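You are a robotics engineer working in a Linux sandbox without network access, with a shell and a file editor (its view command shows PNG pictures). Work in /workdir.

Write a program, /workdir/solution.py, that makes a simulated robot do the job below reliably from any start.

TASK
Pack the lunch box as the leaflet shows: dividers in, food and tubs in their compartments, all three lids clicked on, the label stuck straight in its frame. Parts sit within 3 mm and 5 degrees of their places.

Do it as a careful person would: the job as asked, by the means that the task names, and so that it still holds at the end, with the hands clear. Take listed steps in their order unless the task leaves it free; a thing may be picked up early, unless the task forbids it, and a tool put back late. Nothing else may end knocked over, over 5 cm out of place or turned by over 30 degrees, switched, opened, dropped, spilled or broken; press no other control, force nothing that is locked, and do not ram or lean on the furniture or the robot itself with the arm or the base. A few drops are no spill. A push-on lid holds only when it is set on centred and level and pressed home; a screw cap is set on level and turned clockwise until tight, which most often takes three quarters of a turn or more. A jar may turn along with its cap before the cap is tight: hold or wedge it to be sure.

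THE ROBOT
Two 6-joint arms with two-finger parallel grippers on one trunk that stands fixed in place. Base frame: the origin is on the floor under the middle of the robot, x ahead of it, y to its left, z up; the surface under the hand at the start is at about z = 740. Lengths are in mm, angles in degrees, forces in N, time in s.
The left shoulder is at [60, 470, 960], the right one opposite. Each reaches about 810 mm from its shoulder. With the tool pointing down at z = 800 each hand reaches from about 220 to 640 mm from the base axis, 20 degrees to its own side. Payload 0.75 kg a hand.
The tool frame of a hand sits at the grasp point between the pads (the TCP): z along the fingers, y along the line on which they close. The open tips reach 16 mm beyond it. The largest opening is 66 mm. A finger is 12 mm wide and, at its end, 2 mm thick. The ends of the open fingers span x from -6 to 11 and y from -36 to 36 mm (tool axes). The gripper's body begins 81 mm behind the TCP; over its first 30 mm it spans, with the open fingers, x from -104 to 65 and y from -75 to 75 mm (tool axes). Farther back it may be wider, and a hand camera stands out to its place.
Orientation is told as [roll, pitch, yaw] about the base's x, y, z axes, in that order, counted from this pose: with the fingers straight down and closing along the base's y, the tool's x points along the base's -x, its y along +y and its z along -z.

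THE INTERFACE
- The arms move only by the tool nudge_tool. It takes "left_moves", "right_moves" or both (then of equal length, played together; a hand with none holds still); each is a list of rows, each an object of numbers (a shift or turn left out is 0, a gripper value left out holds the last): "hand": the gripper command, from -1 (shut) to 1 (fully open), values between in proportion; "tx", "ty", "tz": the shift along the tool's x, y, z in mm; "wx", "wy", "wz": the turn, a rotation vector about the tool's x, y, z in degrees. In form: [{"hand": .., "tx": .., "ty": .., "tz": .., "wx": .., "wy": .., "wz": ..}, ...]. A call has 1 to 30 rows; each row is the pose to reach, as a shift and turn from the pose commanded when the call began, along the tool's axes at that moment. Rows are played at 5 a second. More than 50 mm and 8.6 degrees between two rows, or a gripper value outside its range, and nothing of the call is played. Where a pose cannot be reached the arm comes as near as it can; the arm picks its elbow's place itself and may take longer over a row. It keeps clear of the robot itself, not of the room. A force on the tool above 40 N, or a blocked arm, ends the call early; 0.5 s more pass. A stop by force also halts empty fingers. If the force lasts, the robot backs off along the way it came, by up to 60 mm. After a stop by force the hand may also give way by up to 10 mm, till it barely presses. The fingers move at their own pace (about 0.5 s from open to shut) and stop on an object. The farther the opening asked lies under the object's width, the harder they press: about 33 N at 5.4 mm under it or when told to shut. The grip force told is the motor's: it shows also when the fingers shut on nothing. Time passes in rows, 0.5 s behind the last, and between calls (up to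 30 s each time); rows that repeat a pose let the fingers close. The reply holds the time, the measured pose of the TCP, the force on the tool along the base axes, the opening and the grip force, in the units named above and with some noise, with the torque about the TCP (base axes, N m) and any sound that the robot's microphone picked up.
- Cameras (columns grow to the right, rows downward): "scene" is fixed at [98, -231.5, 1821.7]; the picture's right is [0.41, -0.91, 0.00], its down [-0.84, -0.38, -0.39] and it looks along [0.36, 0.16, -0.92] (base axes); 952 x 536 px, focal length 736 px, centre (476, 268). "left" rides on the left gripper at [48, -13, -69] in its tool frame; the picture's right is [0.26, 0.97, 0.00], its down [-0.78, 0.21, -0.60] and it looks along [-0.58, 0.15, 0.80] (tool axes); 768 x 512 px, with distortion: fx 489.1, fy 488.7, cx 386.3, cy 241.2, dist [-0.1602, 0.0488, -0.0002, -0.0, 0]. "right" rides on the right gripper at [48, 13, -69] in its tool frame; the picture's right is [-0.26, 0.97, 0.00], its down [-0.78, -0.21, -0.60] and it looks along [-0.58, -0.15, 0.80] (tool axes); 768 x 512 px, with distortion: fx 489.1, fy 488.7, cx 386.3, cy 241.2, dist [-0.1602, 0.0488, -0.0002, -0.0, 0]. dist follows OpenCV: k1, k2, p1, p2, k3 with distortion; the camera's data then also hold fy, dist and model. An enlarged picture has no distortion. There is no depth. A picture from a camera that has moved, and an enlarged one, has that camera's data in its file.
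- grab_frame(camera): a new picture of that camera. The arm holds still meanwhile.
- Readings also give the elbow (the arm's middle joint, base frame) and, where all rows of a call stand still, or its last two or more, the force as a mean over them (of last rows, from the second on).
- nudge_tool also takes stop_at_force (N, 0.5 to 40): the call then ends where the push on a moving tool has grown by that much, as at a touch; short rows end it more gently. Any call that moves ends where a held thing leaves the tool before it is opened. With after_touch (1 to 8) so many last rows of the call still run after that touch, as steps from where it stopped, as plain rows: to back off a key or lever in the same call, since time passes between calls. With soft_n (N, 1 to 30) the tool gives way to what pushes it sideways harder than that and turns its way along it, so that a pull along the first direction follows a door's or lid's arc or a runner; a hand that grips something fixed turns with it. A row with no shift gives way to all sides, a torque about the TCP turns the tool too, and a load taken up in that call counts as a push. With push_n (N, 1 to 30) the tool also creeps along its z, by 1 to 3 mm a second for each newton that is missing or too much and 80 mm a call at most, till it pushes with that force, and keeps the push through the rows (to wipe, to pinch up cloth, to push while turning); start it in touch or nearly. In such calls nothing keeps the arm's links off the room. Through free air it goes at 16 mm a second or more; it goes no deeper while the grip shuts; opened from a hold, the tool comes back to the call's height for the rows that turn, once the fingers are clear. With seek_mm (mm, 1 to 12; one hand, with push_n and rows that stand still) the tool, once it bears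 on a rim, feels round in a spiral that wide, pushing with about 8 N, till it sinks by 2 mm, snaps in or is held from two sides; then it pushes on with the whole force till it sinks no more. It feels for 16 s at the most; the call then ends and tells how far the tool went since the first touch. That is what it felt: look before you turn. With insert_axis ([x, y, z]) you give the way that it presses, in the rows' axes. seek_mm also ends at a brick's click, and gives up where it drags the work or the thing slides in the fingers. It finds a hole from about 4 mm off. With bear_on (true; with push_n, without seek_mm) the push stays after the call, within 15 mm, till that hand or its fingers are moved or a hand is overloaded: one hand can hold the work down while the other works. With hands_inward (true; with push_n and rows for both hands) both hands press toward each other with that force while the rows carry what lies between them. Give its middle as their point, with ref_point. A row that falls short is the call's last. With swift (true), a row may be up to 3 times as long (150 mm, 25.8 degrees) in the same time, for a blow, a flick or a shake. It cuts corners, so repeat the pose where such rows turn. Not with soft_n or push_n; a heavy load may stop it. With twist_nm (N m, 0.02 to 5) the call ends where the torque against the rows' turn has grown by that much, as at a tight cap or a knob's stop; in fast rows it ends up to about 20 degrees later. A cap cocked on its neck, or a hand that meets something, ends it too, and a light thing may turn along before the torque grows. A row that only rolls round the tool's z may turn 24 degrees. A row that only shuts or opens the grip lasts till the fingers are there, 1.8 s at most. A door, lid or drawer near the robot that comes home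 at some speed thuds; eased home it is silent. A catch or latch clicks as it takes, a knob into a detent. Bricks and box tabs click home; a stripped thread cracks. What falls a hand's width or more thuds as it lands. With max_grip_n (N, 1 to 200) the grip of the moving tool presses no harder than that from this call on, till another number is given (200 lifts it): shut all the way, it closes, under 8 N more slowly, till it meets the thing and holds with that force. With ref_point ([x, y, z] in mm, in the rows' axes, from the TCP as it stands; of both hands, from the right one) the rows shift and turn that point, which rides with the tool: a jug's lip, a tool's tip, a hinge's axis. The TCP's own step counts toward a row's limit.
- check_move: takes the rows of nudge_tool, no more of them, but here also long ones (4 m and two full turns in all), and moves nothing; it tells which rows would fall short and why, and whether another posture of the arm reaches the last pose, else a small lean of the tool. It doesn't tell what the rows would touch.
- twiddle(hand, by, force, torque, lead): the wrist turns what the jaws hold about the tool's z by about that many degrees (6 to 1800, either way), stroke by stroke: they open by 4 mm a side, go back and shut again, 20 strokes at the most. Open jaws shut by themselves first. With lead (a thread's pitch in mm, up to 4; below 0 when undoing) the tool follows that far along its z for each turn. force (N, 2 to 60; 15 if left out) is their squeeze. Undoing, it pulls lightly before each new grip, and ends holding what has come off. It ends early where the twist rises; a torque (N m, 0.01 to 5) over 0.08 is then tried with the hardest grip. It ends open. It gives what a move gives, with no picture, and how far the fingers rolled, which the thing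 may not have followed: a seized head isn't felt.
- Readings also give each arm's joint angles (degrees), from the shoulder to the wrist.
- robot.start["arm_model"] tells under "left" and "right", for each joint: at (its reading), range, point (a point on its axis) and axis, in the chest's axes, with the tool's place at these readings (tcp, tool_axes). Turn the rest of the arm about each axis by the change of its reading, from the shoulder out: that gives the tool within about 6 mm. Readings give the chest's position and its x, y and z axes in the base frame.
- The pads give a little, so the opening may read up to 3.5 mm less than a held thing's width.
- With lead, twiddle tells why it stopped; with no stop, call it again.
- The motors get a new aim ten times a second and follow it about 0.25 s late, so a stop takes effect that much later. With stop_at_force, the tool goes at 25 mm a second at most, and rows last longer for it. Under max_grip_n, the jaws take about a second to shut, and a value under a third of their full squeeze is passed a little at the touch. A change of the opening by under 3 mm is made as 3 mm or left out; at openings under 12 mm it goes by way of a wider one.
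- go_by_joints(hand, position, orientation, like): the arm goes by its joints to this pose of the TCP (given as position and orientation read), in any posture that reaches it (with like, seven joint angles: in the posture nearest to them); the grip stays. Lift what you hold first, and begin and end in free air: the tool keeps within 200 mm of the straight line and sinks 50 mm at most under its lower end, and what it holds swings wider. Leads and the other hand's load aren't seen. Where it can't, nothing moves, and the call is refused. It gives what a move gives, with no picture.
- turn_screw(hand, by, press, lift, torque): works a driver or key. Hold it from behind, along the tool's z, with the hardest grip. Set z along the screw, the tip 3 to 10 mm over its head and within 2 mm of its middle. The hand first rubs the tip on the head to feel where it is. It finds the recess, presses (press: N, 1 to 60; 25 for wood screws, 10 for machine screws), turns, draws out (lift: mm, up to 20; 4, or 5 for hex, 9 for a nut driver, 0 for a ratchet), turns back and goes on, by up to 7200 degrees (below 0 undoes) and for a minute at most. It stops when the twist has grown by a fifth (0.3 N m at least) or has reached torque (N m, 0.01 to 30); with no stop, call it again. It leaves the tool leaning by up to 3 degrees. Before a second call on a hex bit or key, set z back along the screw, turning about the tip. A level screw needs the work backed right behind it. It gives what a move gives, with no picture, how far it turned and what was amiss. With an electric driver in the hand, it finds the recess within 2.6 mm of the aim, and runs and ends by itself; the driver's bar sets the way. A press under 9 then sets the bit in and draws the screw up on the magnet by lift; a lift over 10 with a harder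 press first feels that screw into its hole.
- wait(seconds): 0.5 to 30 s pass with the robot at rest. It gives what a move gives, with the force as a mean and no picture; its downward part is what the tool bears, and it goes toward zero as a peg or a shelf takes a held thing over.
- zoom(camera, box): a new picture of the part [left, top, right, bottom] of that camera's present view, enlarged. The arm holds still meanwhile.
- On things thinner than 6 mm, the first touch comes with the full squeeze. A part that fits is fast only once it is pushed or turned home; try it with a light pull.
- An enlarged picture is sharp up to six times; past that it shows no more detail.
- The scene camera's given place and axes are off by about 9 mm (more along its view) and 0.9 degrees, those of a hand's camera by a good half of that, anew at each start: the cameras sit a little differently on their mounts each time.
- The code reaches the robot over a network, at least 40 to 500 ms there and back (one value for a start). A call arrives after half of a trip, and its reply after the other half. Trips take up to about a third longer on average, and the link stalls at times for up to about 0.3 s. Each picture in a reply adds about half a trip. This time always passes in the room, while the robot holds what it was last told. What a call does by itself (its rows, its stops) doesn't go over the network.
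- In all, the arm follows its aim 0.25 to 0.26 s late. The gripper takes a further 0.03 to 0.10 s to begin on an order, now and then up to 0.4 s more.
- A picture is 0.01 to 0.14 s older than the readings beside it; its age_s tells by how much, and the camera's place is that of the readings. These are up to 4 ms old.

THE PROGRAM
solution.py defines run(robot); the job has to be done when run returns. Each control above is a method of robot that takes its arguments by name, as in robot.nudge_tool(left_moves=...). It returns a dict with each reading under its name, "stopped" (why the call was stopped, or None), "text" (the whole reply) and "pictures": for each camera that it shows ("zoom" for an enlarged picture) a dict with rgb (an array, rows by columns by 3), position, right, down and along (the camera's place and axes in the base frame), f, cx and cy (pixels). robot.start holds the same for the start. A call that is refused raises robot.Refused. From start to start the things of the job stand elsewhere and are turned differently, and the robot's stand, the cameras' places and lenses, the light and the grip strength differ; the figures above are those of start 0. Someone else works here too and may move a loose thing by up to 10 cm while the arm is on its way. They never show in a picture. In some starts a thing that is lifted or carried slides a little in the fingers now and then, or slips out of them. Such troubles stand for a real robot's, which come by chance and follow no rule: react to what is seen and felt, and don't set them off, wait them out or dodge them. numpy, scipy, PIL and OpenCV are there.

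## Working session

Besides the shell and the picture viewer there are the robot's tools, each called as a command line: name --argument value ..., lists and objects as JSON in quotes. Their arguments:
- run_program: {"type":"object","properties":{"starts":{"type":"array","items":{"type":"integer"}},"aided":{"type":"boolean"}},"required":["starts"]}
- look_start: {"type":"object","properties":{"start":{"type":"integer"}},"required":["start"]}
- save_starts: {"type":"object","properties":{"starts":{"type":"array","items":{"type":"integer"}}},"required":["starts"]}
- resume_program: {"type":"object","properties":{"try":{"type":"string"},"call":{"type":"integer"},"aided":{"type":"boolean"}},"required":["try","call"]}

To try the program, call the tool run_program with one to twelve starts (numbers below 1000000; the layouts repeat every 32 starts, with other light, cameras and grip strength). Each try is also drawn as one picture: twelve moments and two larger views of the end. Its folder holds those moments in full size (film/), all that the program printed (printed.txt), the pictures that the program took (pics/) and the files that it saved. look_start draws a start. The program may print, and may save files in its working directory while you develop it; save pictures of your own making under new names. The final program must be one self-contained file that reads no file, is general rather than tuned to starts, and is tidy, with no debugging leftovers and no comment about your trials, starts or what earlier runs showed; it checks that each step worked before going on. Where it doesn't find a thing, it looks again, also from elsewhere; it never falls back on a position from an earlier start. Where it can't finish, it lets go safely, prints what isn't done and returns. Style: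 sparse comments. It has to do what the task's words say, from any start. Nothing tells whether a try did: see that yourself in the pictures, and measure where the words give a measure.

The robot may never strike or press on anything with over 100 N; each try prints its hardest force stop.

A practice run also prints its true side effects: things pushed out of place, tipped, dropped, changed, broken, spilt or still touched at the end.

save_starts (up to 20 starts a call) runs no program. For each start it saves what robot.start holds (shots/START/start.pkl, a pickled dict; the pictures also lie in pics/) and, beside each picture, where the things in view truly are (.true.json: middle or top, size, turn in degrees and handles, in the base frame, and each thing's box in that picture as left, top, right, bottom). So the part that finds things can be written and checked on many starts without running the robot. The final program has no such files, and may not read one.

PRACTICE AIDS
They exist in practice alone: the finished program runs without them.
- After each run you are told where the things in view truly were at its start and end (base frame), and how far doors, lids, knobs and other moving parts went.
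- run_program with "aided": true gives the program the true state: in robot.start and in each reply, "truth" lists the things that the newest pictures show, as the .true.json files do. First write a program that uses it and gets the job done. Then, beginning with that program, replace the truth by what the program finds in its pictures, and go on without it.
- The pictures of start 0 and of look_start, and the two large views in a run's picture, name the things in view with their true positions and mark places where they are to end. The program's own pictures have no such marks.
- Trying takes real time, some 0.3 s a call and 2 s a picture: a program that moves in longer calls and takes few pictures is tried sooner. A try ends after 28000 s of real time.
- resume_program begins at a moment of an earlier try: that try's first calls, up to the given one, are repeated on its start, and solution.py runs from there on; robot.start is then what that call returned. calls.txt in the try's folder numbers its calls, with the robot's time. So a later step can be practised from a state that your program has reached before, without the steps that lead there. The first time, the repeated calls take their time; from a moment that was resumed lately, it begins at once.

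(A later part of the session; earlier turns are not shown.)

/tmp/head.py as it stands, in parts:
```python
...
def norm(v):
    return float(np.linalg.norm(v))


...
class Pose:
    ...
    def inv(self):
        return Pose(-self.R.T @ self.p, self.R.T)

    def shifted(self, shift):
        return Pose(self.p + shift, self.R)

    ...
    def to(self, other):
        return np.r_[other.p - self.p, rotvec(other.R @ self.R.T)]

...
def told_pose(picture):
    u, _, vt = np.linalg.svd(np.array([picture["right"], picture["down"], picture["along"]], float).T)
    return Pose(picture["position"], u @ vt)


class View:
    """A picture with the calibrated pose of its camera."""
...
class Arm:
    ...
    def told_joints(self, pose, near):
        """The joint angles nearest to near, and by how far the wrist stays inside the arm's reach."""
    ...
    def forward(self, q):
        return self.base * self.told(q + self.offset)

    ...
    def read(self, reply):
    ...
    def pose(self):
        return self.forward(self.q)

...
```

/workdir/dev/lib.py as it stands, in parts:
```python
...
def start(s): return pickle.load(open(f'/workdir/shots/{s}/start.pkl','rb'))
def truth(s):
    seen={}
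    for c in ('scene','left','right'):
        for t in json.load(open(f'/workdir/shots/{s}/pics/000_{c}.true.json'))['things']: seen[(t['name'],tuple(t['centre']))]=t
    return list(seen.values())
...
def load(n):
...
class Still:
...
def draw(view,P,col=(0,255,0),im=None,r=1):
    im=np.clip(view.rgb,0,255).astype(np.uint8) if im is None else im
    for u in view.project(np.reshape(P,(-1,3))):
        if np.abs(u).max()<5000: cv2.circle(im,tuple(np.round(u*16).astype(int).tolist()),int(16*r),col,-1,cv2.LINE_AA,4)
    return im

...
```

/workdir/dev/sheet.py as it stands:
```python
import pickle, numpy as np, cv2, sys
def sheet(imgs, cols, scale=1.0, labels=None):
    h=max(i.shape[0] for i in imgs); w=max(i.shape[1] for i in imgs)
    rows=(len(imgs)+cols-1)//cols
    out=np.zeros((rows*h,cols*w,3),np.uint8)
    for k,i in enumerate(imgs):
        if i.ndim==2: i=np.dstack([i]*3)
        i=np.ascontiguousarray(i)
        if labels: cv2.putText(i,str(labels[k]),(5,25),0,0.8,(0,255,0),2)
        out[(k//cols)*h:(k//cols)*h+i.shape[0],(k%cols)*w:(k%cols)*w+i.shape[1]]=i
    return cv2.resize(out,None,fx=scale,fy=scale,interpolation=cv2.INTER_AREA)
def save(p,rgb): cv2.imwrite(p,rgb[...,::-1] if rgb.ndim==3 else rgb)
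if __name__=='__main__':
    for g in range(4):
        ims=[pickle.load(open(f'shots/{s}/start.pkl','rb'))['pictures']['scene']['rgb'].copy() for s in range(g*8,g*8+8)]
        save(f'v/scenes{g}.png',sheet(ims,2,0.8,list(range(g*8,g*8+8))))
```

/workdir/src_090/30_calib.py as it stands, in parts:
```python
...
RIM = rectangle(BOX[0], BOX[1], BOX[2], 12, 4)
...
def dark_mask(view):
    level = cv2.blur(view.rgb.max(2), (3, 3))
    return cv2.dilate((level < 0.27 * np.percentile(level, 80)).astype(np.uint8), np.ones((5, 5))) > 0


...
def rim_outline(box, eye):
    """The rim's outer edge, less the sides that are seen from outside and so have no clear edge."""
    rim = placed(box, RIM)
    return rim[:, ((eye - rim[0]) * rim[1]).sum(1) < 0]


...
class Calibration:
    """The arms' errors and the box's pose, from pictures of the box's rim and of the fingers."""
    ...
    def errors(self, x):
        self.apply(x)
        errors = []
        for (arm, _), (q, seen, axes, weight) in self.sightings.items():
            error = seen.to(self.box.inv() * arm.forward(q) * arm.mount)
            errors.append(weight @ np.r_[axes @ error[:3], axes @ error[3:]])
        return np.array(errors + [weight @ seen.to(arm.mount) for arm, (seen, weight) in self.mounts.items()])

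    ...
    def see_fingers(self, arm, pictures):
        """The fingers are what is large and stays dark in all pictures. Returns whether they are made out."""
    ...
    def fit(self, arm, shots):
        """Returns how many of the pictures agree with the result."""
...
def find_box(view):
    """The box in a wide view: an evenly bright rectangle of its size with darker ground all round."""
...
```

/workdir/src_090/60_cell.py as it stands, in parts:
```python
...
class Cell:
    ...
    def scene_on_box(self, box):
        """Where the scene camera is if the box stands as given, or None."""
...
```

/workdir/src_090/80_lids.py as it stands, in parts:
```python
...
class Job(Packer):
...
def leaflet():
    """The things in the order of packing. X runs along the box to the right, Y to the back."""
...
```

```bash
cd /workdir && sed -n 1,215p src/60_cell.py
```

```text
# ---------------------------------------------------------------- seeing and moving

FOOD = (CROQUETTE, RIB, BITE, ROLL)
SMALL = FOOD + (RADISH, SAUCE, TUB_LID, CAPPED_TUB)
# Where to look first: the middle and half size of a part of the table, counted from the box.
ZONES = [((235, 0), (115, 250), (LONG, SHORT)), ((-40, 365), (150, 195), FOOD),
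         ((195, 210), (225, 135), (SAUCE, RADISH, TUB_LID)), ((215, 445), (205, 125), (SAUCE, RADISH, TUB_LID)),
         ((85, -295), (200, 120), (LABEL, BIG_LID))]
CARRY = TABLE + 64
BERTH = 34.0
FLOORS = {LONG: 6.0, SHORT: 6.0, CROQUETTE: FLOOR, RIB: FLOOR, BITE: FLOOR, ROLL: FLOOR, LABEL: 75.5}


class Cell:
    """The robot with its calibrated cameras, and what it knows of the things."""

    def __init__(self, robot, things):
        self.robot, self.things = robot, things
        self.right, self.left = self.arms = [Arm(robot, "right"), Arm(robot, "left")]
        self.scene_pose = told_pose(robot.start["pictures"]["scene"])
        self.scene_white = np.ones(3)
        self.wide = View(robot.start["pictures"]["scene"], self.scene_pose)
        self.home = self.tray = None
        self.box = Thing(LUNCH_BOX)
        self.fixtures, self.leaflet, self.backdrop = [], [], []

    def of_kind(self, *kinds):
        return [thing for thing in self.things if thing.kind in kinds]

    def solids(self, *without):
        solids = self.fixtures + [PLATFORM]
        if self.box.kind is CLOSED_BOX:
            solids += [solid_of(CLOSED_BOX, self.box.pose)]
            solids += [Solid(self.box.pose * Pose([x, 0, CLOSED_BOX.height]), 7, 38, 16) for x in HANDLES]
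        elif self.box.pose:
            solids += walls(self.box.pose, *BOX, 3)
        if self.tray:
            solids += walls(self.tray, *TRAY, 5)
        return solids + [solid_of(thing.kind, thing.pose)
                         for thing in self.things if thing.pose and thing not in without]

    def route(self, arm, start, end, points, load=None):
        """A way by the joints that keeps these points of the tool off the back of the table and above the things."""
        def margin(path, points, solids):
            poses = [arm.forward(q) for p, r in zip([start] + path, path) for q in (p, (p + r) / 2)]
            poses.append(arm.forward(end))
            room = clearance(poses, points, solids, BERTH)
            gone = np.cumsum([0, *np.linalg.norm(np.diff([pose.p for pose in poses], axis=0), axis=1)])
            # The farther it is from either end, the farther the hand may stray.
            needed = np.min([room[k] + 0.15 * (np.abs(gone - gone[k]) - 40).clip(0) for k in (0, -1)], 0)
            return (room + 2 - needed.clip(max=BERTH)).min()

        solids = self.solids(load) + [Solid(standing(0, 0, 0), 2000, 2000, TABLE)]
        if self.box.pose:
            solids.append(solid_of(LUNCH_BOX, self.box.pose))
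        back = self.leaflet + self.backdrop
        tuck = least((0, 0.06, 0.12, 0.2, 0.3, 0.45, 0.6), lambda tuck: min(
            (margin(arm.arc(start, end, tuck, 0), points[::4], [solid]) for solid in back), default=0))
        lift = least((0, 1.5, 3, 5, 8, 12, 18, 26),
                     lambda lift: margin(arm.arc(start, end, tuck, lift), points, solids))
        return arm.arc(start, end, tuck, lift)

    def aloft(self, arm, q, points, level):
        """The posture above q in which these points of the tool clear a level, drawn in as far as that takes."""
        pose = arm.forward(q)
        rise = level - pose(points)[:, 2].min()
        if rise < 3:
            return q
        inward = unit((arm.shoulder - pose.p) * [1, 1, 0])
        for back in range(0, 200, 3):
            high = arm.joints(pose.up(rise).shifted(inward * back), q, 2, 1)
            if high is not None:
                return high
        raise Failed("the %s hand can't rise" % arm.side)

    def upright(self, arm, start, via, end):
        """A straight way between two postures, by way of a third if that lies off it."""
        a, b, c = (arm.forward(q) for q in (start, via, end))
        if norm(np.cross(b.p - a.p, unit(c.p - a.p))) < 1:
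            return arm.line(c, 95, start)
        return arm.line(b, 95, start) + arm.line(c, 95, via)

    def travel(self, arm, goal, load=None, held=None, gap=None, level=CARRY):
        """Rises, goes by the joints and comes down on a pose or posture; held is the load's pose in tool axes."""
        end = arm.joints(goal, None, 1, 1) if isinstance(goal, Pose) else goal
        if end is None:
            raise OutOfReach(arm)
        points = hand_points(round(max(arm.gap, arm.width, gap or 0)))
        if load:
            points = np.vstack([points, held(surface(load.kind))])
        (clear, first), (ready, last) = ((self.aloft(arm, q, points, CARRY), self.aloft(arm, q, points, level))
                                         for q in (arm.q, end))
        rise, way = self.upright(arm, arm.q, clear, first), self.route(arm, first, last, points, load)
        done = True
        # Rows are relative, so a long way ends well off its aim unless it is gone in legs, each from new readings.
        for _ in range(4 * (goal is not end)):
            leg = [q for q in way if arm.apart(q, last) > 110 and arm.apart(q, first) < 500]
            if len(leg) < 5 or not done:
                break
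            done = arm.track(rise + self.route(arm, first, leg[-1], points, load), gap)
            dbg("      way", arm.forward(leg[-1]).to(arm.pose))
            rise, first, way = [], arm.q, self.route(arm, arm.q, last, points, load)
        descent = self.upright(arm, last, ready, end) if last is not end else []
        if not (done and arm.track(rise + way + descent, gap)) or arm.apart(arm.q, end) > 30:
            raise Mishap("the %s hand was stopped on its way" % arm.side)
        dbg("      came", arm.forward(end).to(arm.pose)) if goal is not end else 0

    def box_area(self):
        return (self.box.pose.p, 105 + 35 * np.abs(self.box.pose.R[:2, 0])) if self.box.pose else BOX_AREA

    def park(self, arm, *area):
        """Takes an arm to a near rest in which it leaves an area, or else the box, in the scene camera's sight."""
        arm.offset, points = arm.calibrated, spread(*(area or self.box_area()))
        posture = min(RESTS, key=lambda q: self.covering(arm, q, points)
                      + np.abs(q - arm.q)[:2] @ [1e-4, 3e-4] + 0.02 * (q[1] > 0))
        for _ in range(3):
            if np.abs(arm.q - posture).max() < 4:
                return
            try:
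                self.travel(arm, posture, level=CARRY + 15)
            except Mishap as mishap:
                mishap.report()

    def masked(self, view, own=None):
        for arm in self.arms:
            for part in arm_parts(arm, arm.q)[:4 if arm is own else None]:
                view.hide(part, 5 if own else 4 * view.pixels_per_mm(part[0]))
        if not own:
            dark = np.uint8(view.rgb.max(2) < 0.62 * view.brightness)
            dark = cv2.morphologyEx(dark, cv2.MORPH_CLOSE, np.ones((11, 11)))
            view.hidden &= cv2.dilate(dark, np.ones((7, 7))) > 0
        return view

    def covering(self, arm, q, points):
        """The share of these points that the arm would hide from the scene camera."""
        view = copy.copy(self.wide)
        view.pose, view.hidden = self.scene_pose, np.zeros(view.grey.shape, bool)
        for part in arm_parts(arm, q):
            view.hide(part, 2)
        return 1 - view.shows(points).mean()

    def scene(self, centre=None, half=None):
        """The scene camera's view, enlarged round a place if one is given; arms at rest make way for that."""
        if centre is not None:
            for arm in self.arms:
                if np.abs(RESTS - arm.q).max(1).min() < 4:
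                    self.park(arm, centre, half)
            uv = np.clip(self.wide.project(spread(centre, half), self.scene_pose), 0, self.wide.size)
            if np.ptp(uv, axis=0).min() > 20:
                reply = self.robot.zoom(camera="scene", box=[int(v) for v in np.r_[uv.min(0), uv.max(0)]])
                view = View(reply["pictures"]["zoom"], self.scene_pose, self.scene_white)
                return self.masked(view)
        self.wide = View(self.robot.grab_frame(camera="scene")["pictures"]["scene"], self.scene_pose, self.scene_white)
        return self.masked(self.wide)

    def glance(self, arm):
        picture = arm.picture()
        return self.masked(View(picture, arm.pose * arm.mount, arm.white), arm)

    def trimmed_glance(self, arm, *covers):
        """A glance, after which the arm's offsets suit its posture by what it sees of the rim and the dividers."""
        view = self.glance(arm)
        blocked, start = view.hidden.copy(), view.pose
        for points in covers:
            view.hide(points, 10)
        red, grey = (cv2.GaussianBlur(image, (0, 0), 1.0) for image in
                     (vividness(view.rgb, 1, view.brightness) / 0.3, view.grey / (0.08 * view.brightness)))
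        marks = [(grey, rim_outline(self.box.pose, start.p))]
        for thing in self.things:
            if thing.slotted:
                edges = silhouette(thing.kind.hull, thing.pose.inv()(start.p), 3.0)
                marks.append((red, placed(thing.pose, edges[:, edges[0, :, 2] > 30])))
            elif thing.box:
                view.hide(thing.pose(thing.kind.hull), 8)
        parts = [(view, image, 0.25,
                  lambda y, outline=outline: placed(start * (arm.forward(arm.q + y) * arm.mount).inv(), outline))
                 for image, outline in marks]
        sigma = np.array([0.12, 0.1, 0.12, 0.25, 0.25, 0.25])
        x, _, hits, in_sight = fit_edges(parts, sigma, (20, 10, 5, 3), slack=2.0)
        dbg("   trim", arm.pose.to(arm.forward(arm.q + x)), hits, in_sight)
        if hits > max(25, 0.25 * in_sight) and norm(x / sigma) < 7:
            arm.offset = arm.offset + x
        view.pose, view.hidden = arm.pose * arm.mount, blocked
        return view

    def scene_on_box(self, box):
        """Where the scene camera is if the box stands as given, or None."""
        close, fits = rim_ridges(self.scene(box.p, 160), box), []
        rim = placed(box, LUNCH_BOX.outline(box, close.pose.p))
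        for guess in best_shifts(close, rim, 48, 3.0, range(-60, 61, 15)):
            close.pose = guess
            fits.append(fit_camera(close, close.grey, rim, 0.01, (12, 6, 3, 2, 2), [9, 9, 16, 0.5, 0.5, 0.7]))
        pose, _, hits, in_sight = max(fits, key=lambda fit: fit[2] - 5 * (fit is not fits[0]))
        dbg("   scene", self.scene_pose.to(pose), hits, in_sight)
        return pose if hits > 0.8 * max(in_sight, 200) else None

    def calibrate(self):
        for shift, part in ((0, 1), (0, 0.6), (-130, 0.6), (130, 0.6), (0, 1)):
            for arm in self.arms:
                self.park(arm, BOX_AREA[0] + [0, shift, 0], part * BOX_AREA[1])
            box = find_box(self.scene())
            before = box and self.scene_on_box(box)
            if not before:
                continue
            self.scene_white = table_tint(self.wide, box)
            # The camera's place is told better than its aim.
            offset = (self.scene_pose.p - before.p) * [1, 1, 0]
            box, before = box.shifted(offset), before.shifted(offset)
            self.scene_pose = before
            self.box.put(box)
            self.home = box.p
            self.furnish()
            calibration, agreed = Calibration(self.arms, box), True
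```

```bash
cd /workdir && sed -n 215,245p src/60_cell.py; cat dev/raw.py; ls runs/105_start454/pics | grep png | tr '\n' ' '; python3 dev/raw.py runs/105_start454 400 4 0 71
```

```text
            calibration, agreed = Calibration(self.arms, box), True
            for arm in self.arms:
                agreed = calibration.run(arm, self.route) and agreed
                self.park(arm)
            dbg("calibration", calibration.x, np.linalg.norm(calibration.errors(calibration.x), axis=1), calibration.apply(calibration.x), [a.play for a in self.arms])
            after = self.scene_on_box(box)
            rim = box(RIM[0])
            if agreed and after and np.abs((before.inv()(rim) - after.inv()(rim))[:, :2]).max() < 1.5:
                self.box.put(calibration.box)
                self.home = calibration.box.p
                self.scene_pose = calibration.box * box.inv() * after
                return
        raise Failed("the cameras couldn't be calibrated on the box")

    def taken(self, kind, pose, by):
        """Whether another thing is known to stand there."""
        others = [thing for thing in self.things
                  if thing.pose and thing is not by and not thing.slotted and abs(thing.pose.p[2] - pose.p[2]) < 15]
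        return any(Solid(thing.pose, *thing.kind.half, 100, thing.kind.corner).distance(pose.p + 20 * UP)
                   < max(10, kind.half[1] / 3) for thing in others)

    def sight(self, view, thing, candidates):
        """The first of a search's candidates that is free and fits the thing's outline, or None."""
        for score, pose in candidates[:8]:
            pose = score > 0.22 and not self.taken(thing.look, pose, thing) and thing.look.traced(view, pose)
            if pose:
                return pose
        return None

    def resight(self, view, thing, reach, turn):
        """Corrects the pose of a thing that stands about where it did. Returns whether it is seen."""
import sys,glob,cv2,numpy as np,json
# raw.py run width cols first last
run,w,cols,a,b=sys.argv[1],*map(int,sys.argv[2:6]); T=[]
for f in sorted(glob.glob('/workdir/runs/%s/pics/*.png'%run)):
    n=int(f.split('/')[-1].split('_')[0])
    if a<=n<=b and (len(sys.argv)<7 or str(n) in sys.argv[6:]):
        im=cv2.imread(f); h=w*2//3; s=min(w/im.shape[1],h/im.shape[0]); im=cv2.resize(im,None,fx=s,fy=s,interpolation=cv2.INTER_AREA)
        t=np.zeros((h,w,3),np.uint8); t[:min(h,im.shape[0]),:min(w,im.shape[1])]=im[:h,:w]
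        cv2.putText(t,f.split('/')[-1][:-4],(2,14),0,0.5,(0,255,0),1); T.append(t)
while len(T)%cols: T.append(T[0]*0)
cv2.imwrite('/workdir/v/a.png',np.vstack([np.hstack(T[k:k+cols]) for k in range(0,len(T),cols)]))
000_left.png 000_right.png 000_scene.png 004_scene.png 005_zoom.png 015_right.png 019_right.png 023_right.png 027_right.png 031_right.png 034_right.png 038_right.png 049_left.png 053_left.png 056_left.png 060_left.png 063_left.png 067_left.png 070_left.png 073_zoom.png 074_scene.png 075_zoom.png 084_right.png 088_right.png 091_right.png 095_right.png 098_right.png 102_right.png 105_right.png 115_left.png 118_left.png 122_left.png 125_left.png 128_left.png 132_left.png 135_left.png 138_zoom.png 140_scene.png 141_zoom.png 149_right.png 152_right.png 156_right.png 159_right.png 162_right.png 166_right.png 169_right.png 179_left.png 182_left.png 185_left.png 188_left.png 191_left.png 195_left.png 198_left.png 200_zoom.png 201_scene.png 202_zoom.png 210_right.png 213_right.png 216_right.png 219_right.png 223_right.png 226_right.png 229_right.png 238_left.png 241_left.png 245_left.png 248_left.png 251_left.png 254_left.png 257_left.png 260_zoom.png 261_scene.png 262_zoom.png 269_right.png 272_right.png 276_right.png 279_right.png 282_right.png 285_right.png 288_right.png 296_left.png 299_left.png 302_left.png 305_left.png 308_left.png 312_left.png 314_zoom.png Traceback (most recent call last):
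  File "/workdir/dev/raw.py", line 11, in <module>
    cv2.imwrite('/workdir/v/a.png',np.vstack([np.hstack(T[k:k+cols]) for k in range(0,len(T),cols)]))
                                   ~~~~~~~~~^^^^^^^^^^^^^^^^^^^^^^^^^^^^^^^^^^^^^^^^^^^^^^^^^^^^^^^^
    return _nx.concatenate(arrs, 0, dtype=dtype, casting=casting)
           ~~~~~~~~~~~~~~~^^^^^^^^^^^^^^^^^^^^^^^^^^^^^^^^^^^^^^^
ValueError: need at least one array to concatenate
```

View /workdir/v/a.png

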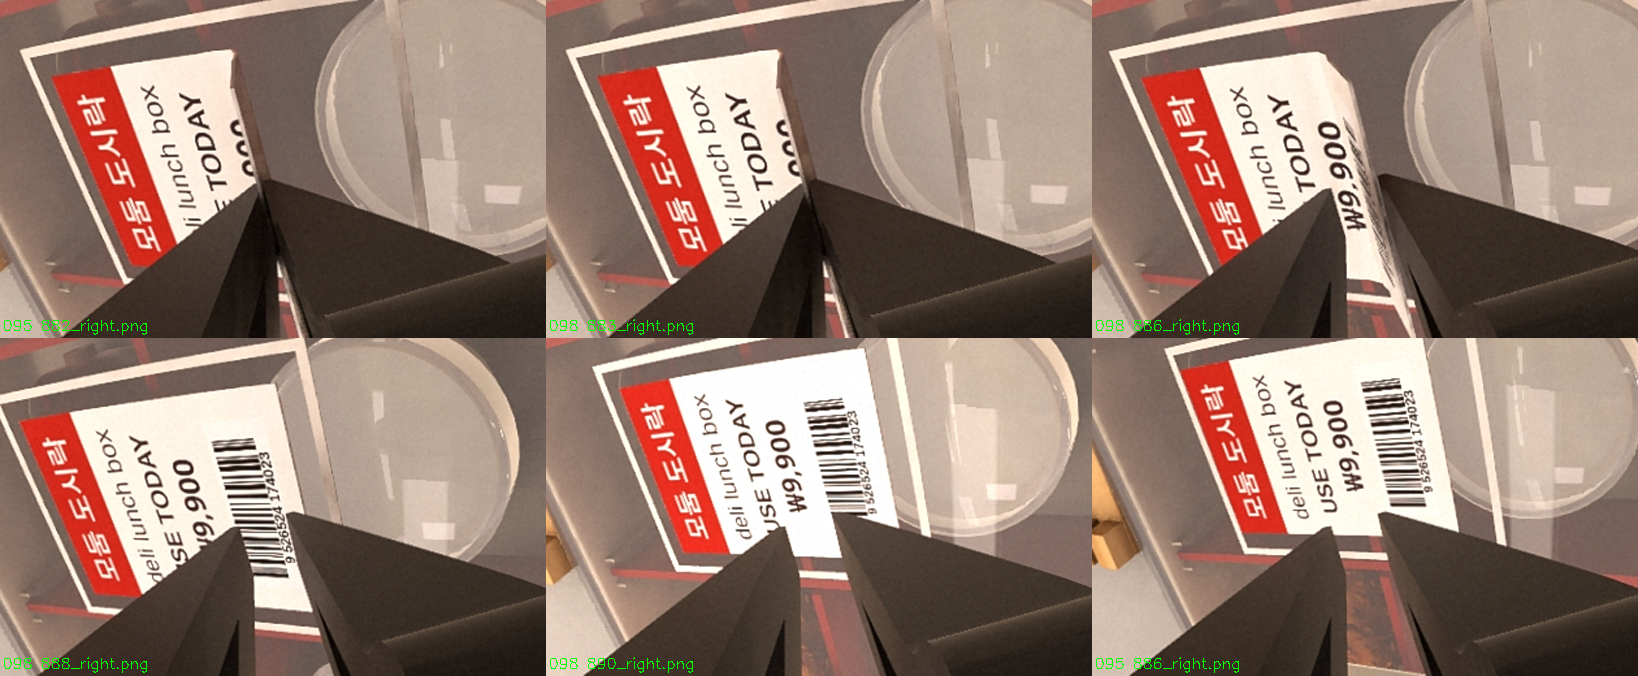

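```bash
cd /workdir && python3 dev/raw.py 105_start454 380 4 4 73; cat dev/lib.py | head -70; sed -n 1,12p runs/105_start454/calls.txt | cut -c1-300; cat runs/105_start454/pics/015_right.json
```

```text
import sys, glob, pickle, os, json
sys.path.insert(0,'/workdir/dev')
exec(''.join(open(f).read() for f in sorted(glob.glob('/workdir/src/*.py'))), globals())
from sheet import sheet, save
np.set_printoptions(precision=2, suppress=True, linewidth=200)
def start(s): return pickle.load(open(f'/workdir/shots/{s}/start.pkl','rb'))
def truth(s):
    seen={}
    for c in ('scene','left','right'):
        for t in json.load(open(f'/workdir/shots/{s}/pics/000_{c}.true.json'))['things']: seen[(t['name'],tuple(t['centre']))]=t
    return list(seen.values())
def rundir(n):
    return sorted(glob.glob(f'/workdir/runs/{int(n):03d}_*'))[0] if str(n).isdigit() else sorted(glob.glob(f'/workdir/runs/{n}*'))[0]
def load(n):
    d=rundir(n); f=open(d+'/log.pkl','rb'); L=[]
    while True:
        try: L.append(pickle.load(f))
        except EOFError: break
    files=sorted(glob.glob(d+'/pics/*.png'),key=lambda s:int(os.path.basename(s).split('_')[0])); by={}
    for x in files: by.setdefault(x.split('_')[-1][:-4],[]).append(x)
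    for name,kw,r in L:
        for c,p in r['pictures'].items(): p['file']=by[c].pop(0)
    return L
def rgb(p):
    p=dict(p); p['rgb']=cv2.imread(p['file'])[...,::-1].copy(); return p
class Done(BaseException): pass
class Replay:
    class Refused(Exception): pass
    def __init__(s,n):
        s.L=load(n); s.n=0; s.start=s.get(0)
    def get(s,i):
        r=dict(s.L[i][2]); r['pictures']={c:rgb(p) for c,p in r['pictures'].items()}; return r
    def __getattr__(s,name):
        def call(**kw):
            s.n+=1
            if s.n>=len(s.L) or s.L[s.n][0]!=name: raise Done(f'diverged at {s.n} {name}')
            return s.get(s.n)
        return call
class Still:
    def __init__(s,st): s.start=st
def draw(view,P,col=(0,255,0),im=None,r=1):
    im=np.clip(view.rgb,0,255).astype(np.uint8) if im is None else im
    for u in view.project(np.reshape(P,(-1,3))):
        if np.abs(u).max()<5000: cv2.circle(im,tuple(np.round(u*16).astype(int).tolist()),int(16*r),col,-1,cv2.LINE_AA,4)
    return im

def true_scene(s):
    st=start(s); p=st['pictures']['scene']; v=View(p,told_pose(p))
    ts=[t for t in json.load(open(f'/workdir/shots/{s}/pics/000_scene.true.json'))['things'] if 'box' in t and max(t['size'])<75]
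    X=np.array([t['centre'] for t in ts]); uv=np.array([[(t['box'][0]+t['box'][2])/2,(t['box'][1]+t['box'][3])/2] for t in ts])
    x=solve(lambda y:(v.project(X,v.pose.nudged(y))-uv).ravel()/0.6,np.zeros(6),[9,9,12,1,1,1],scale=2.0,rounds=8)[0]
    return v.pose.nudged(x)

def dbg(*a): print(*a)
def checkpoint(s): pass
def truth_of(*a): return ''
def pic(n,call):
    f=glob.glob(rundir(n)+'/pics/%03d_*.png'%call)[0]; p=json.load(open(f[:-3]+'json')) if os.path.exists(f[:-3]+'json') else {}
    return f
def views(n):
    L=load(n); f=open(rundir(n)+'/views.pkl','rb'); out={}; src=open(rundir(n)+'/solution.py').read()
    first=int(src.split('\n_CALL=')[1].split()[0]) if '\n_CALL=' in src else 0
    class Lazy(dict):
        def __getitem__(s,k):
            c,p,R,h,w=dict.__getitem__(s,k); r=L[c-first][2]; v=View(rgb(list(r['pictures'].values())[0]),Pose(p,R),w)
            v.hidden=np.unpackbits(h)[:v.hidden.size].reshape(v.hidden.shape).astype(bool); v.truth=r.get('truth'); v.name=list(r['pictures'])[0]+str(L[c-first][1].get('camera')); return v
    out=Lazy()
    while True:
        try: e=pickle.load(f); out[e[0]]=e
        except EOFError: return out
1 3.5 s nudge_tool
2 7.2 s nudge_tool
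3 7.3 s grab_frame
4 8.8 s zoom
5 16.6 s nudge_tool
6 19.6 s nudge_tool
7 22.2 s nudge_tool
8 24.8 s nudge_tool
9 27.4 s nudge_tool
10 28.2 s nudge_tool
11 28.3 s grab_frame
12 31.7 s nudge_tool
{"position": [388.3, -335.0, 965.4], "right": [-0.5315, -0.747, -0.3993], "down": [-0.7815, 0.2507, 0.5712], "along": [-0.3266, 0.6157, -0.7171], "f": 489.1, "cx": 386.3, "cy": 241.2, "fy": 488.7, "dist": [-0.1602, 0.0488, -0.0002, -0.0, 0], "model": "radial", "age_s": 0.136}
```

View /workdir/v/a.png

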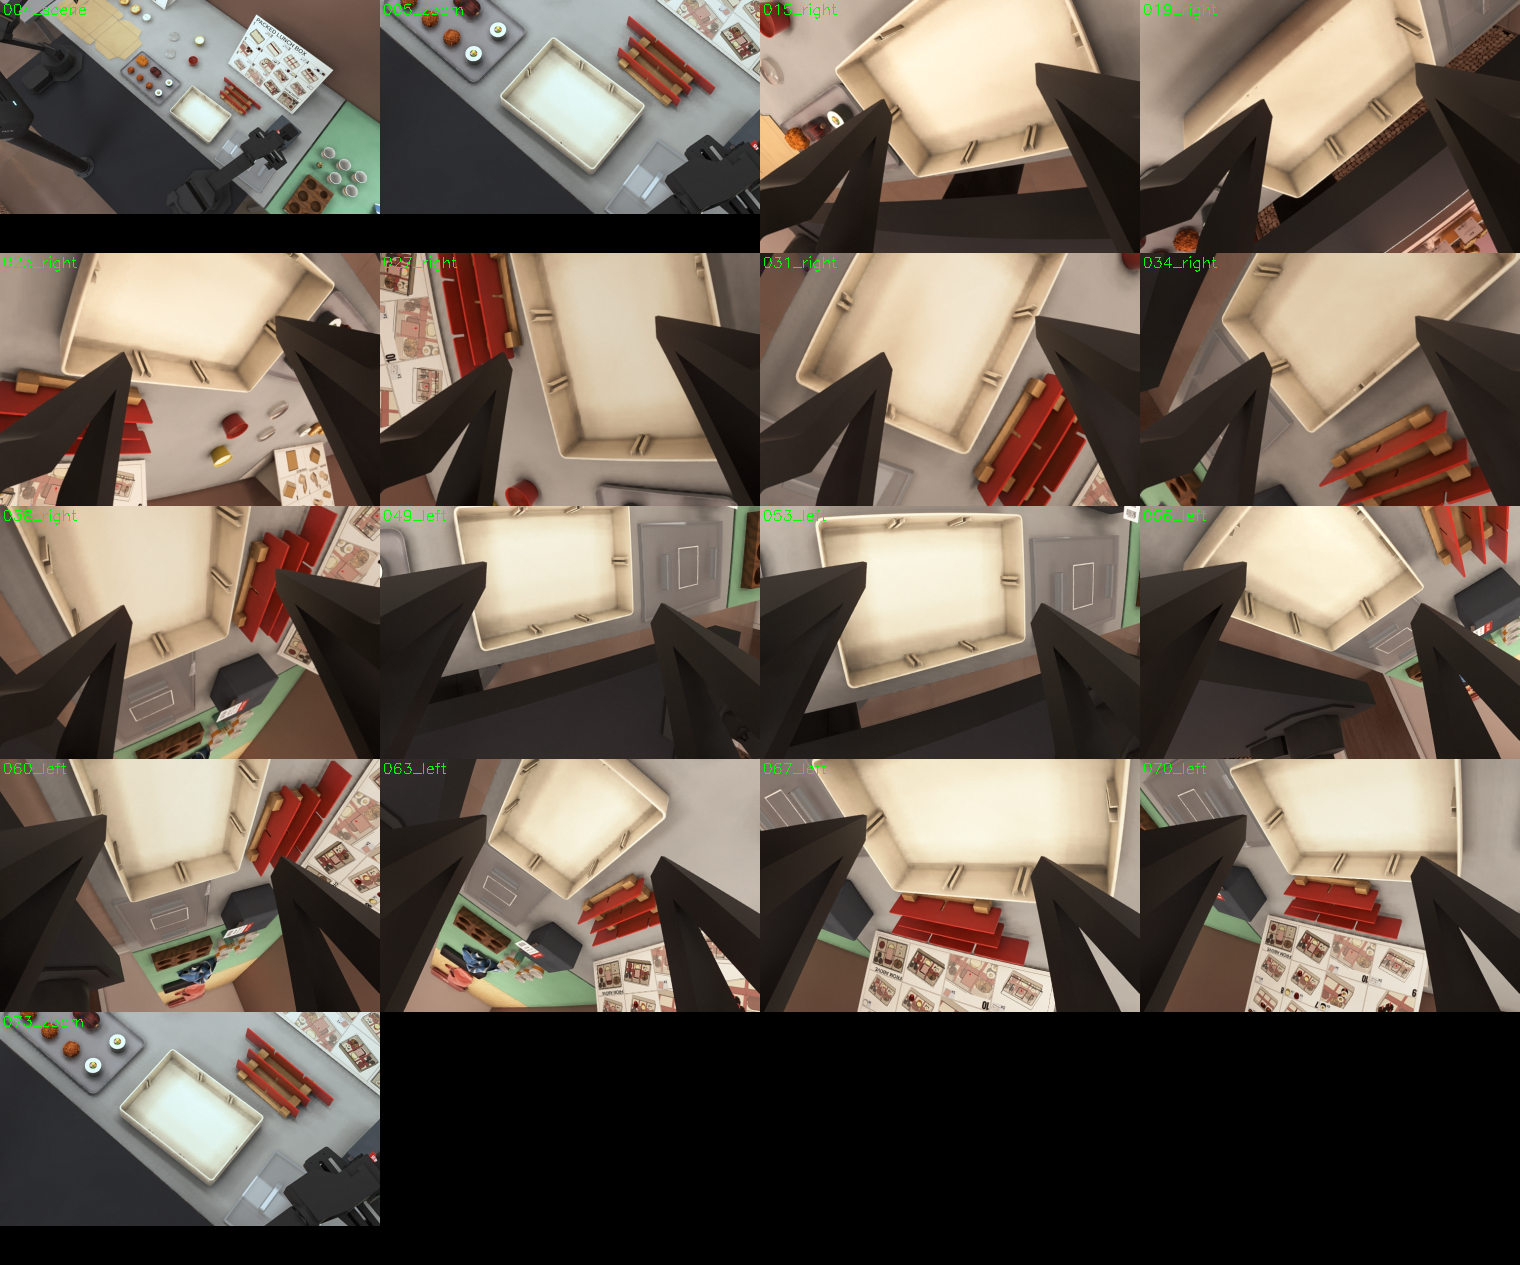

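save_starts --starts '[454,453]'

```text
shots/454: start.pkl, pics/000_scene.true.json, pics/000_right.true.json, pics/000_left.true.json
shots/453: start.pkl, pics/000_scene.true.json, pics/000_right.true.json, pics/000_left.true.json
```

```bash
cd /workdir && sed -n 1,94p src/20_arm.py; ls t_*.py | tr '\n' ' '
```

```text
# ---------------------------------------------------------------- arms

JOINTS = [0, 1, 3, 4, 5, 6]
# Half the play that friction leaves between a joint and its command, in degrees.
PLAY = np.array([0.27, 0.7, 0.48, 0.08, 0.18, 0.38])
# The share of it that a joint has to be led by while the others move too.
LEAD = np.array([0.9, 1.0, 0.72, 1.0, 1.0, 1.0])
# The joints' stiffness in N m a degree.
STIFFNESS = np.array([0.75, 4.6, 4.0, 0.4, 0.65, 0.3])
# Where an arm may wait, swung outward: drawn in, or with the elbow out too.
RESTS = np.array([[swing, -25.0, 113, 0, 92, 0] for swing in range(-15, -116, -10)]
                 + [[swing, 15.0, 85, 0, 80, 0] for swing in range(-55, -116, -10)])
OPENING = 66.0


class Arm:
    """One arm. Poses are true ones unless called told; joint angles are as read."""

    def __init__(self, robot, side):
        self.robot, self.side = robot, side
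        model = robot.start["arm_model"][side]
        points = np.array(model["point"], float)
        self.sense = 1 if model["axis"][0][2] > 0 else -1
        self.shoulder = points[1] + np.round(robot.start["chest position"])
        self.upper, self.fore = norm(points[3] - points[1]), norm(points[5] - points[3])
        self.hand = norm(model["tcp"] - points[5])
        elbow = points[3] - points[1]
        self.crook = np.degrees(np.arctan2(elbow @ heading(self.sense * model["at"][0]), elbow[2])) - model["at"][1]
        self.limits = np.array(model["range"], float)[JOINTS]
        self.offset = self.calibrated = np.zeros(6)
        self.base = Pose()
        self.snaps = 0
        self.read(robot.start)
        self.command = self.sent = self.q.copy()
        self.told_mount = self.told(self.q).inv() * told_pose(robot.start["pictures"][side])
        self.mount = self.told_mount
        self.play = PLAY.copy()
        self.white = np.ones(3)
        self.gap = OPENING

    def told(self, q):
        swing = rz(self.sense * q[0])
        fore = swing @ ry(q[1] + q[2])
        R = fore @ rz(self.sense * q[3]) @ ry(q[4]) @ rz(self.sense * q[5])
        upper = swing @ ry(q[1] + self.crook)
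        return Pose(self.shoulder + self.upper * upper[:, 2] + self.fore * fore[:, 2] + self.hand * R[:, 2], R)

    def told_joints(self, pose, near):
        """The joint angles nearest to near, and by how far the wrist stays inside the arm's reach."""
        wrist = pose.p - self.hand * pose.R[:, 2] - self.shoulder
        span = norm(wrist)
        spare = self.upper + self.fore - span
        span = np.clip(span, 50, self.upper + self.fore - 0.01)
        lift = np.degrees(np.arccos((self.upper ** 2 + span ** 2 - self.fore ** 2) / (2 * self.upper * span)))
        bend = np.degrees(np.arccos((span ** 2 - self.upper ** 2 - self.fore ** 2) / (2 * self.upper * self.fore)))
        swing = bearing(wrist)
        shoulder = np.degrees(np.arctan2(norm(wrist[:2]), wrist[2])) - lift - self.crook
        elbow = bend + self.crook
        M = (rz(swing) @ ry(shoulder + elbow)).T @ pose.R
        options = []
        for s in (1, -1):
            roll = bearing(s * M[:2, 2])
            pitch = s * np.degrees(np.arccos(np.clip(M[2, 2], -1, 1)))
            spin = bearing(((rz(roll) @ ry(pitch)).T @ M)[:, 0])
            options.append(np.array([self.sense * swing, shoulder, elbow, self.sense * roll, pitch, self.sense * spin]))
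        return min(options, key=lambda q: abs(wrap(q[3] - near[3]))), spare

    def forward(self, q):
        return self.base * self.told(q + self.offset)

    def apart(self, first, second):
        return norm(self.forward(first).p - self.forward(second).p)

    def joints(self, pose, near=None, spare=8.0, margin=4.0):
        """Joint angles for a pose, or None where it is out of reach."""
        q, left = self.told_joints(self.base.inv() * pose, np.zeros(6) if near is None else near)
        q = q - self.offset
        inside = (q > self.limits[:, 0] + margin) & (q < self.limits[:, 1] - margin)
        return q if left >= spare and inside.all() else None

    def read(self, reply):
        roll, pitch, yaw = reply[self.side + "_orientation"]
        pose = Pose(reply[self.side + "_position"], rz(yaw) @ ry(pitch) @ rx(roll) @ DOWNWARD)
        angles = np.array(reply[self.side + "_joint angles"], float)[JOINTS]
        self.q = self.told_joints(pose, angles)[0] if abs(angles[4]) > 8 else angles
        self.width = reply[self.side + "_width"]
        self.snaps += "snap" in str(reply.get("heard"))
        self.reply = reply

    @property
    def pose(self):
        return self.forward(self.q)
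t_cam.py t_col.py t_div.py t_div2.py t_exp.py t_fb.py t_fb2.py t_fb3.py t_fing.py t_fing2.py t_fing3.py t_fing4.py t_fr.py t_fr2.py t_fr3.py t_l40.py t_l79.py t_park.py t_piv.py t_piv2.py t_rad.py t_rad2.py t_rad3.py t_rim.py t_rim2.py t_rim3.py t_rim4.py t_roll.py t_sil.py 
```

```bash
cd /workdir && cat > t_cal.py <<'EOF'
exec(open('/workdir/dev/lib.py').read())
def P(f):
    p=json.load(open(f[:-3]+'json')); p['rgb']=cv2.imread(f)[...,::-1].copy(); return p
run,s=sys.argv[1],int(sys.argv[2]); lo,hi=int(sys.argv[3]),int(sys.argv[4])
files=[f for f in sorted(glob.glob('/workdir/runs/%s/pics/*.png'%run)) if lo<=int(os.path.basename(f)[:3])<=hi]
st=start(s); c=Job(Still(st),leaflet())
print([ (t['name'],t['centre'],t['yaw']) for t in truth(s) if 'cream' in t['name']])
zooms=[f for f in files if 'zoom' in f]
def scene(centre=None,half=None):
    if centre is None:
        c.wide=View(P([f for f in files if 'scene' in f][0]),c.scene_pose); return c.wide
    return View(P(zooms.pop(0)),c.scene_pose,c.scene_white)
c.scene=scene
box=find_box(c.scene()); print('found',box.p,box.yaw)
before=c.scene_on_box(box); offset=(c.scene_pose.p-before.p)*[1,1,0]; box,before=box.shifted(offset),before.shifted(offset); c.scene_pose=before
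print('box',box.p,box.yaw)
cal=Calibration(c.arms,box)
for arm in c.arms:
    shots=[]
    for f in files:
        if arm.side in f:
            p=P(f); shots.append((arm.told_joints(told_pose(p)*arm.told_mount.inv(),np.zeros(6))[0],p))
    print(arm.side,'fingers',cal.see_fingers(arm,[p for _,p in shots]),arm.told_mount.to(cal.mounts[arm][0]))
    print(arm.side,'agree',cal.fit(arm,shots),[k[1] for k in cal.sightings if k[0] is arm],np.linalg.norm(cal.errors(cal.x),axis=1))
print(cal.x)
after=c.scene_on_box(box); rim=box(RIM[0]); print('moved',np.abs((before.inv()(rim)-after.inv()(rim))[:,:2]).max())
EOF
python3 t_cal.py 105_start454 454 4 73 & python3 t_cal.py 105_start454 454 74 138 > /tmp/b.txt; wait; cat /tmp/b.txt
```

```text
[('cream lunch box', [335.0, -204.0, 765.0], 92.0)]
found [ 355. -193.  740.] -90.0
   scene [-4.36 25.16  1.62 -0.42  0.16 -1.71] 374 374
box [ 359.36 -218.16  740.  ] -90.0
right fingers True [ 6.29 -2.65 -5.47  0.06  0.39  0.19]
right agree 7 [0, 1, 2, 3, 4, 5, 6] [2.26 0.66 1.36 1.05 1.01 1.68 1.39 1.83]
left fingers True [-1.82 -0.41  6.57 -0.06 -0.09  0.42]
left agree 3 [0, 2, 3, 4, 5, 6] [ 2.23  0.68  1.48  1.    1.08  1.75  1.3  78.41  8.29 27.67 24.49 10.91  6.47  1.8   3.85]
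[  0.66   0.04  -0.58  -2.24   0.52  -0.35   0.04  -3.07   0.48  -0.21   0.23   6.23  -2.89  -5.62  -0.17   0.49   0.06   1.16  -0.1   -0.01  -3.16  -1.11   1.83   0.1    2.98  -0.77  -0.08   0.37
  -2.07  -0.07   6.26   0.14   0.39   0.51 -23.73   9.     2.16]
   scene [ 0.67  4.46  1.89 -0.18  0.05 -0.06] 374 374
moved 0.1832039874194038
[('cream lunch box', [335.0, -204.0, 765.0], 92.0)]
found [ 355. -193.  740.] -90.0
   scene [-5.29 24.48  1.09 -0.38  0.13 -1.72] 374 374
box [ 360.29 -217.48  740.  ] -90.0
right fingers True [ 6.19 -2.57 -5.49  0.09  0.46  0.21]
right agree 7 [0, 1, 2, 3, 4, 5, 6] [1.5  1.19 1.45 1.21 0.66 1.79 1.13 1.93]
left fingers True [-1.83 -0.35  6.57 -0.02 -0.09  0.43]
left agree 5 [1, 2, 3, 4, 5, 6] [ 1.51  1.2   1.4   1.24  0.66  1.76  1.19  1.79  0.39  0.86  0.92 39.95  0.54  1.94  1.43]
[  0.71  -0.08  -0.5   -2.23   0.51  -0.36   0.02   1.95   0.4   -0.28   0.24   6.2   -2.81  -5.6   -0.15   0.51   0.07   1.1    0.14   0.01  -2.84  -0.99   1.83   0.12  -2.08   0.53   0.14  -0.14
  -1.91  -0.15   6.45   0.05   0.07   0.46 -25.08  13.52   2.22]
   scene [ 1.31  4.85  2.21 -0.2   0.08 -0.05] 374 374
moved 0.1841298396901152
```

```bash
cd /workdir && cat >> t_cal.py <<'EOF'
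if len(sys.argv)>5:
    ims=[]
    for key,(q,p) in enumerate(shots):
        v=View(p,arm.forward(q)*arm.mount); hid=dark_mask(v)
        im=np.clip(v.rgb,0,255).astype(np.uint8); im[hid]=im[hid]//2+np.uint8([0,0,60])
        im=draw(v,rim_outline(cal.box,v.pose.p)[0],(0,255,0),im,1.5)
        if (arm,key) in cal.sightings:
            v.pose=cal.box*cal.sightings[arm,key][1]; im=draw(v,rim_outline(cal.box,v.pose.p)[0],(255,0,0),im,1.5)
        ims.append(cv2.resize(im,None,fx=0.66,fy=0.66,interpolation=cv2.INTER_AREA))
    ims+=[ims[0]*0]*2
    cv2.imwrite('v/a.png',np.vstack([np.hstack(ims[k:k+3]) for k in (0,3,6)])[...,::-1])
EOF
sed -i 's/^cal=Calibration(c.arms,box)/cal=Calibration(c.arms,box)\n_u=cal.update\ndef upd():\n    _u(); print("      ",[k[1] for k in cal.sightings if k[0] is arm],np.linalg.norm(cal.errors(cal.x),axis=1)[7*(arm is c.left):].round(1))\ncal.update=upd/' t_cal.py
python3 t_cal.py 105_start454 454 4 73 draw | grep -v "^\[" & for r in "139 200" "201 260" "261 314"; do python3 t_cal.py 105_start454 454 $r > "/tmp/b_${r// /_}.txt" & done; wait; grep -h -E "agree|^     " /tmp/b_*.txt
```

```text
found [ 355. -193.  740.] -90.0
   scene [-4.36 25.16  1.62 -0.42  0.16 -1.71] 374 374
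box [ 359.36 -218.16  740.  ] -90.0
right fingers True [ 6.29 -2.65 -5.47  0.06  0.39  0.19]
       [] [0.1]
       [0, 2, 3, 4, 5, 6] [12.4  2.1  2.9  2.4  2.  67.4  2.5]
       [0, 1, 2, 3, 4, 5, 6] [2.3 0.7 1.4 1.  1.  1.7 1.4 1.8]
       [0, 1, 2, 3, 4, 5, 6] [2.3 0.7 1.4 1.  1.  1.7 1.4 1.8]
right agree 7 [0, 1, 2, 3, 4, 5, 6] [2.26 0.66 1.36 1.05 1.01 1.68 1.39 1.83]
left fingers True [-1.82 -0.41  6.57 -0.06 -0.09  0.42]
       [] [1.8 0.1]
       [0, 1, 2, 3, 4, 5, 6] [84.4 32.5 25.2 31.2 25.8 18.5 12.1  1.8  2.5]
       [0, 1, 2, 3, 4, 5, 6] [83.9 37.7  9.9 26.1 22.7 16.9 10.3  1.8  2.5]
       [0, 2, 3, 4, 5, 6] [78.4  8.3 27.7 24.5 10.9  6.5  1.8  3.8]
left agree 3 [0, 2, 3, 4, 5, 6] [ 2.23  0.68  1.48  1.    1.08  1.75  1.3  78.41  8.29 27.67 24.49 10.91  6.47  1.8   3.85]
  -2.07  -0.07   6.26   0.14   0.39   0.51 -23.73   9.     2.16]
   scene [ 0.67  4.46  1.89 -0.18  0.05 -0.06] 374 374
moved 0.1832039874194038
       [] [0.1]
       [0, 1, 3, 4, 5, 6] [48.2 40.6 76.7 36.  50.3 54.5  1.6]
       [0, 1, 2, 3, 4, 5, 6] [3.2 0.9 1.7 1.4 1.7 2.  0.7 1.3]
       [0, 1, 2, 3, 4, 5, 6] [3.  1.  1.9 1.3 1.5 1.8 0.9 1.4]
right agree 7 [0, 1, 2, 3, 4, 5, 6] [2.96 1.01 1.86 1.28 1.47 1.83 0.92 1.4 ]
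       [] [1.4 0.1]
       [0, 1, 2, 3, 4, 5, 6] [81.2 38.6 31.6 39.4 30.9 24.9 15.7  1.4  2.1]
       [0, 1, 2, 3, 4, 5, 6] [81.2 36.  14.3 37.  29.6 22.8 15.4  1.4  2.2]
       [1, 2, 3, 4, 5, 6] [13.8 12.  36.6 29.  21.5 14.5  1.4  2.8]
left agree 0 [1, 2, 3, 4, 5, 6] [ 3.01  0.98  2.    1.13  1.42  1.95  0.89 13.78 12.01 36.62 29.01 21.55 14.49  1.36  2.75]
       [] [0.1]
       [0, 3, 4, 5, 6] [42.  73.5 32.5 47.8 60.9  1.7]
       [0, 1, 2, 3, 4, 5, 6] [2.2 1.  1.7 0.4 1.2 1.4 1.  1.6]
       [0, 1, 2, 3, 4, 5, 6] [2.  1.  1.7 0.6 1.  1.2 1.2 1.7]
right agree 7 [0, 1, 2, 3, 4, 5, 6] [2.04 0.98 1.71 0.58 1.01 1.22 1.15 1.74]
       [] [1.7 0.1]
       [0, 1, 2, 3, 4, 5, 6] [ 1.5  2.1  2.1  2.3  0.7 47.8  1.3  1.7  2. ]
       [0, 1, 2, 3, 4, 5, 6] [78.   2.3  0.7  1.7  1.9  2.2  0.4  1.8  1.4]
       [1, 2, 3, 4, 5, 6] [1.8 0.7 1.7 2.  2.4 0.3 1.8 1.1]
left agree 6 [1, 2, 3, 4, 5, 6] [2.04 0.98 1.65 0.6  1.02 1.2  1.22 1.84 0.69 1.7  1.96 2.43 0.29 1.75 1.14]
       [] [0.1]
       [0, 3, 4, 5, 6] [80.3 80.9 65.7 94.1 78.7  2.6]
       [0, 2, 3, 4, 5, 6] [51.1 47.5 31.3 76.8 54.2 51.9  2. ]
       [1] [0.1 0.1]
right agree 1 [1] [0.07 0.14]
       [] []
       [0, 1, 2, 3, 4, 5] [0.1 1. ]
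       [0, 1, 2, 3, 4, 5] [0.1 1. ]
       [0, 1, 2, 3, 4, 5] [0.1 1. ]
left agree 6 [0, 1, 2, 3, 4, 5] [0.11 2.43 3.37 1.53 1.68 0.87 1.03 0.15 1.03]
```

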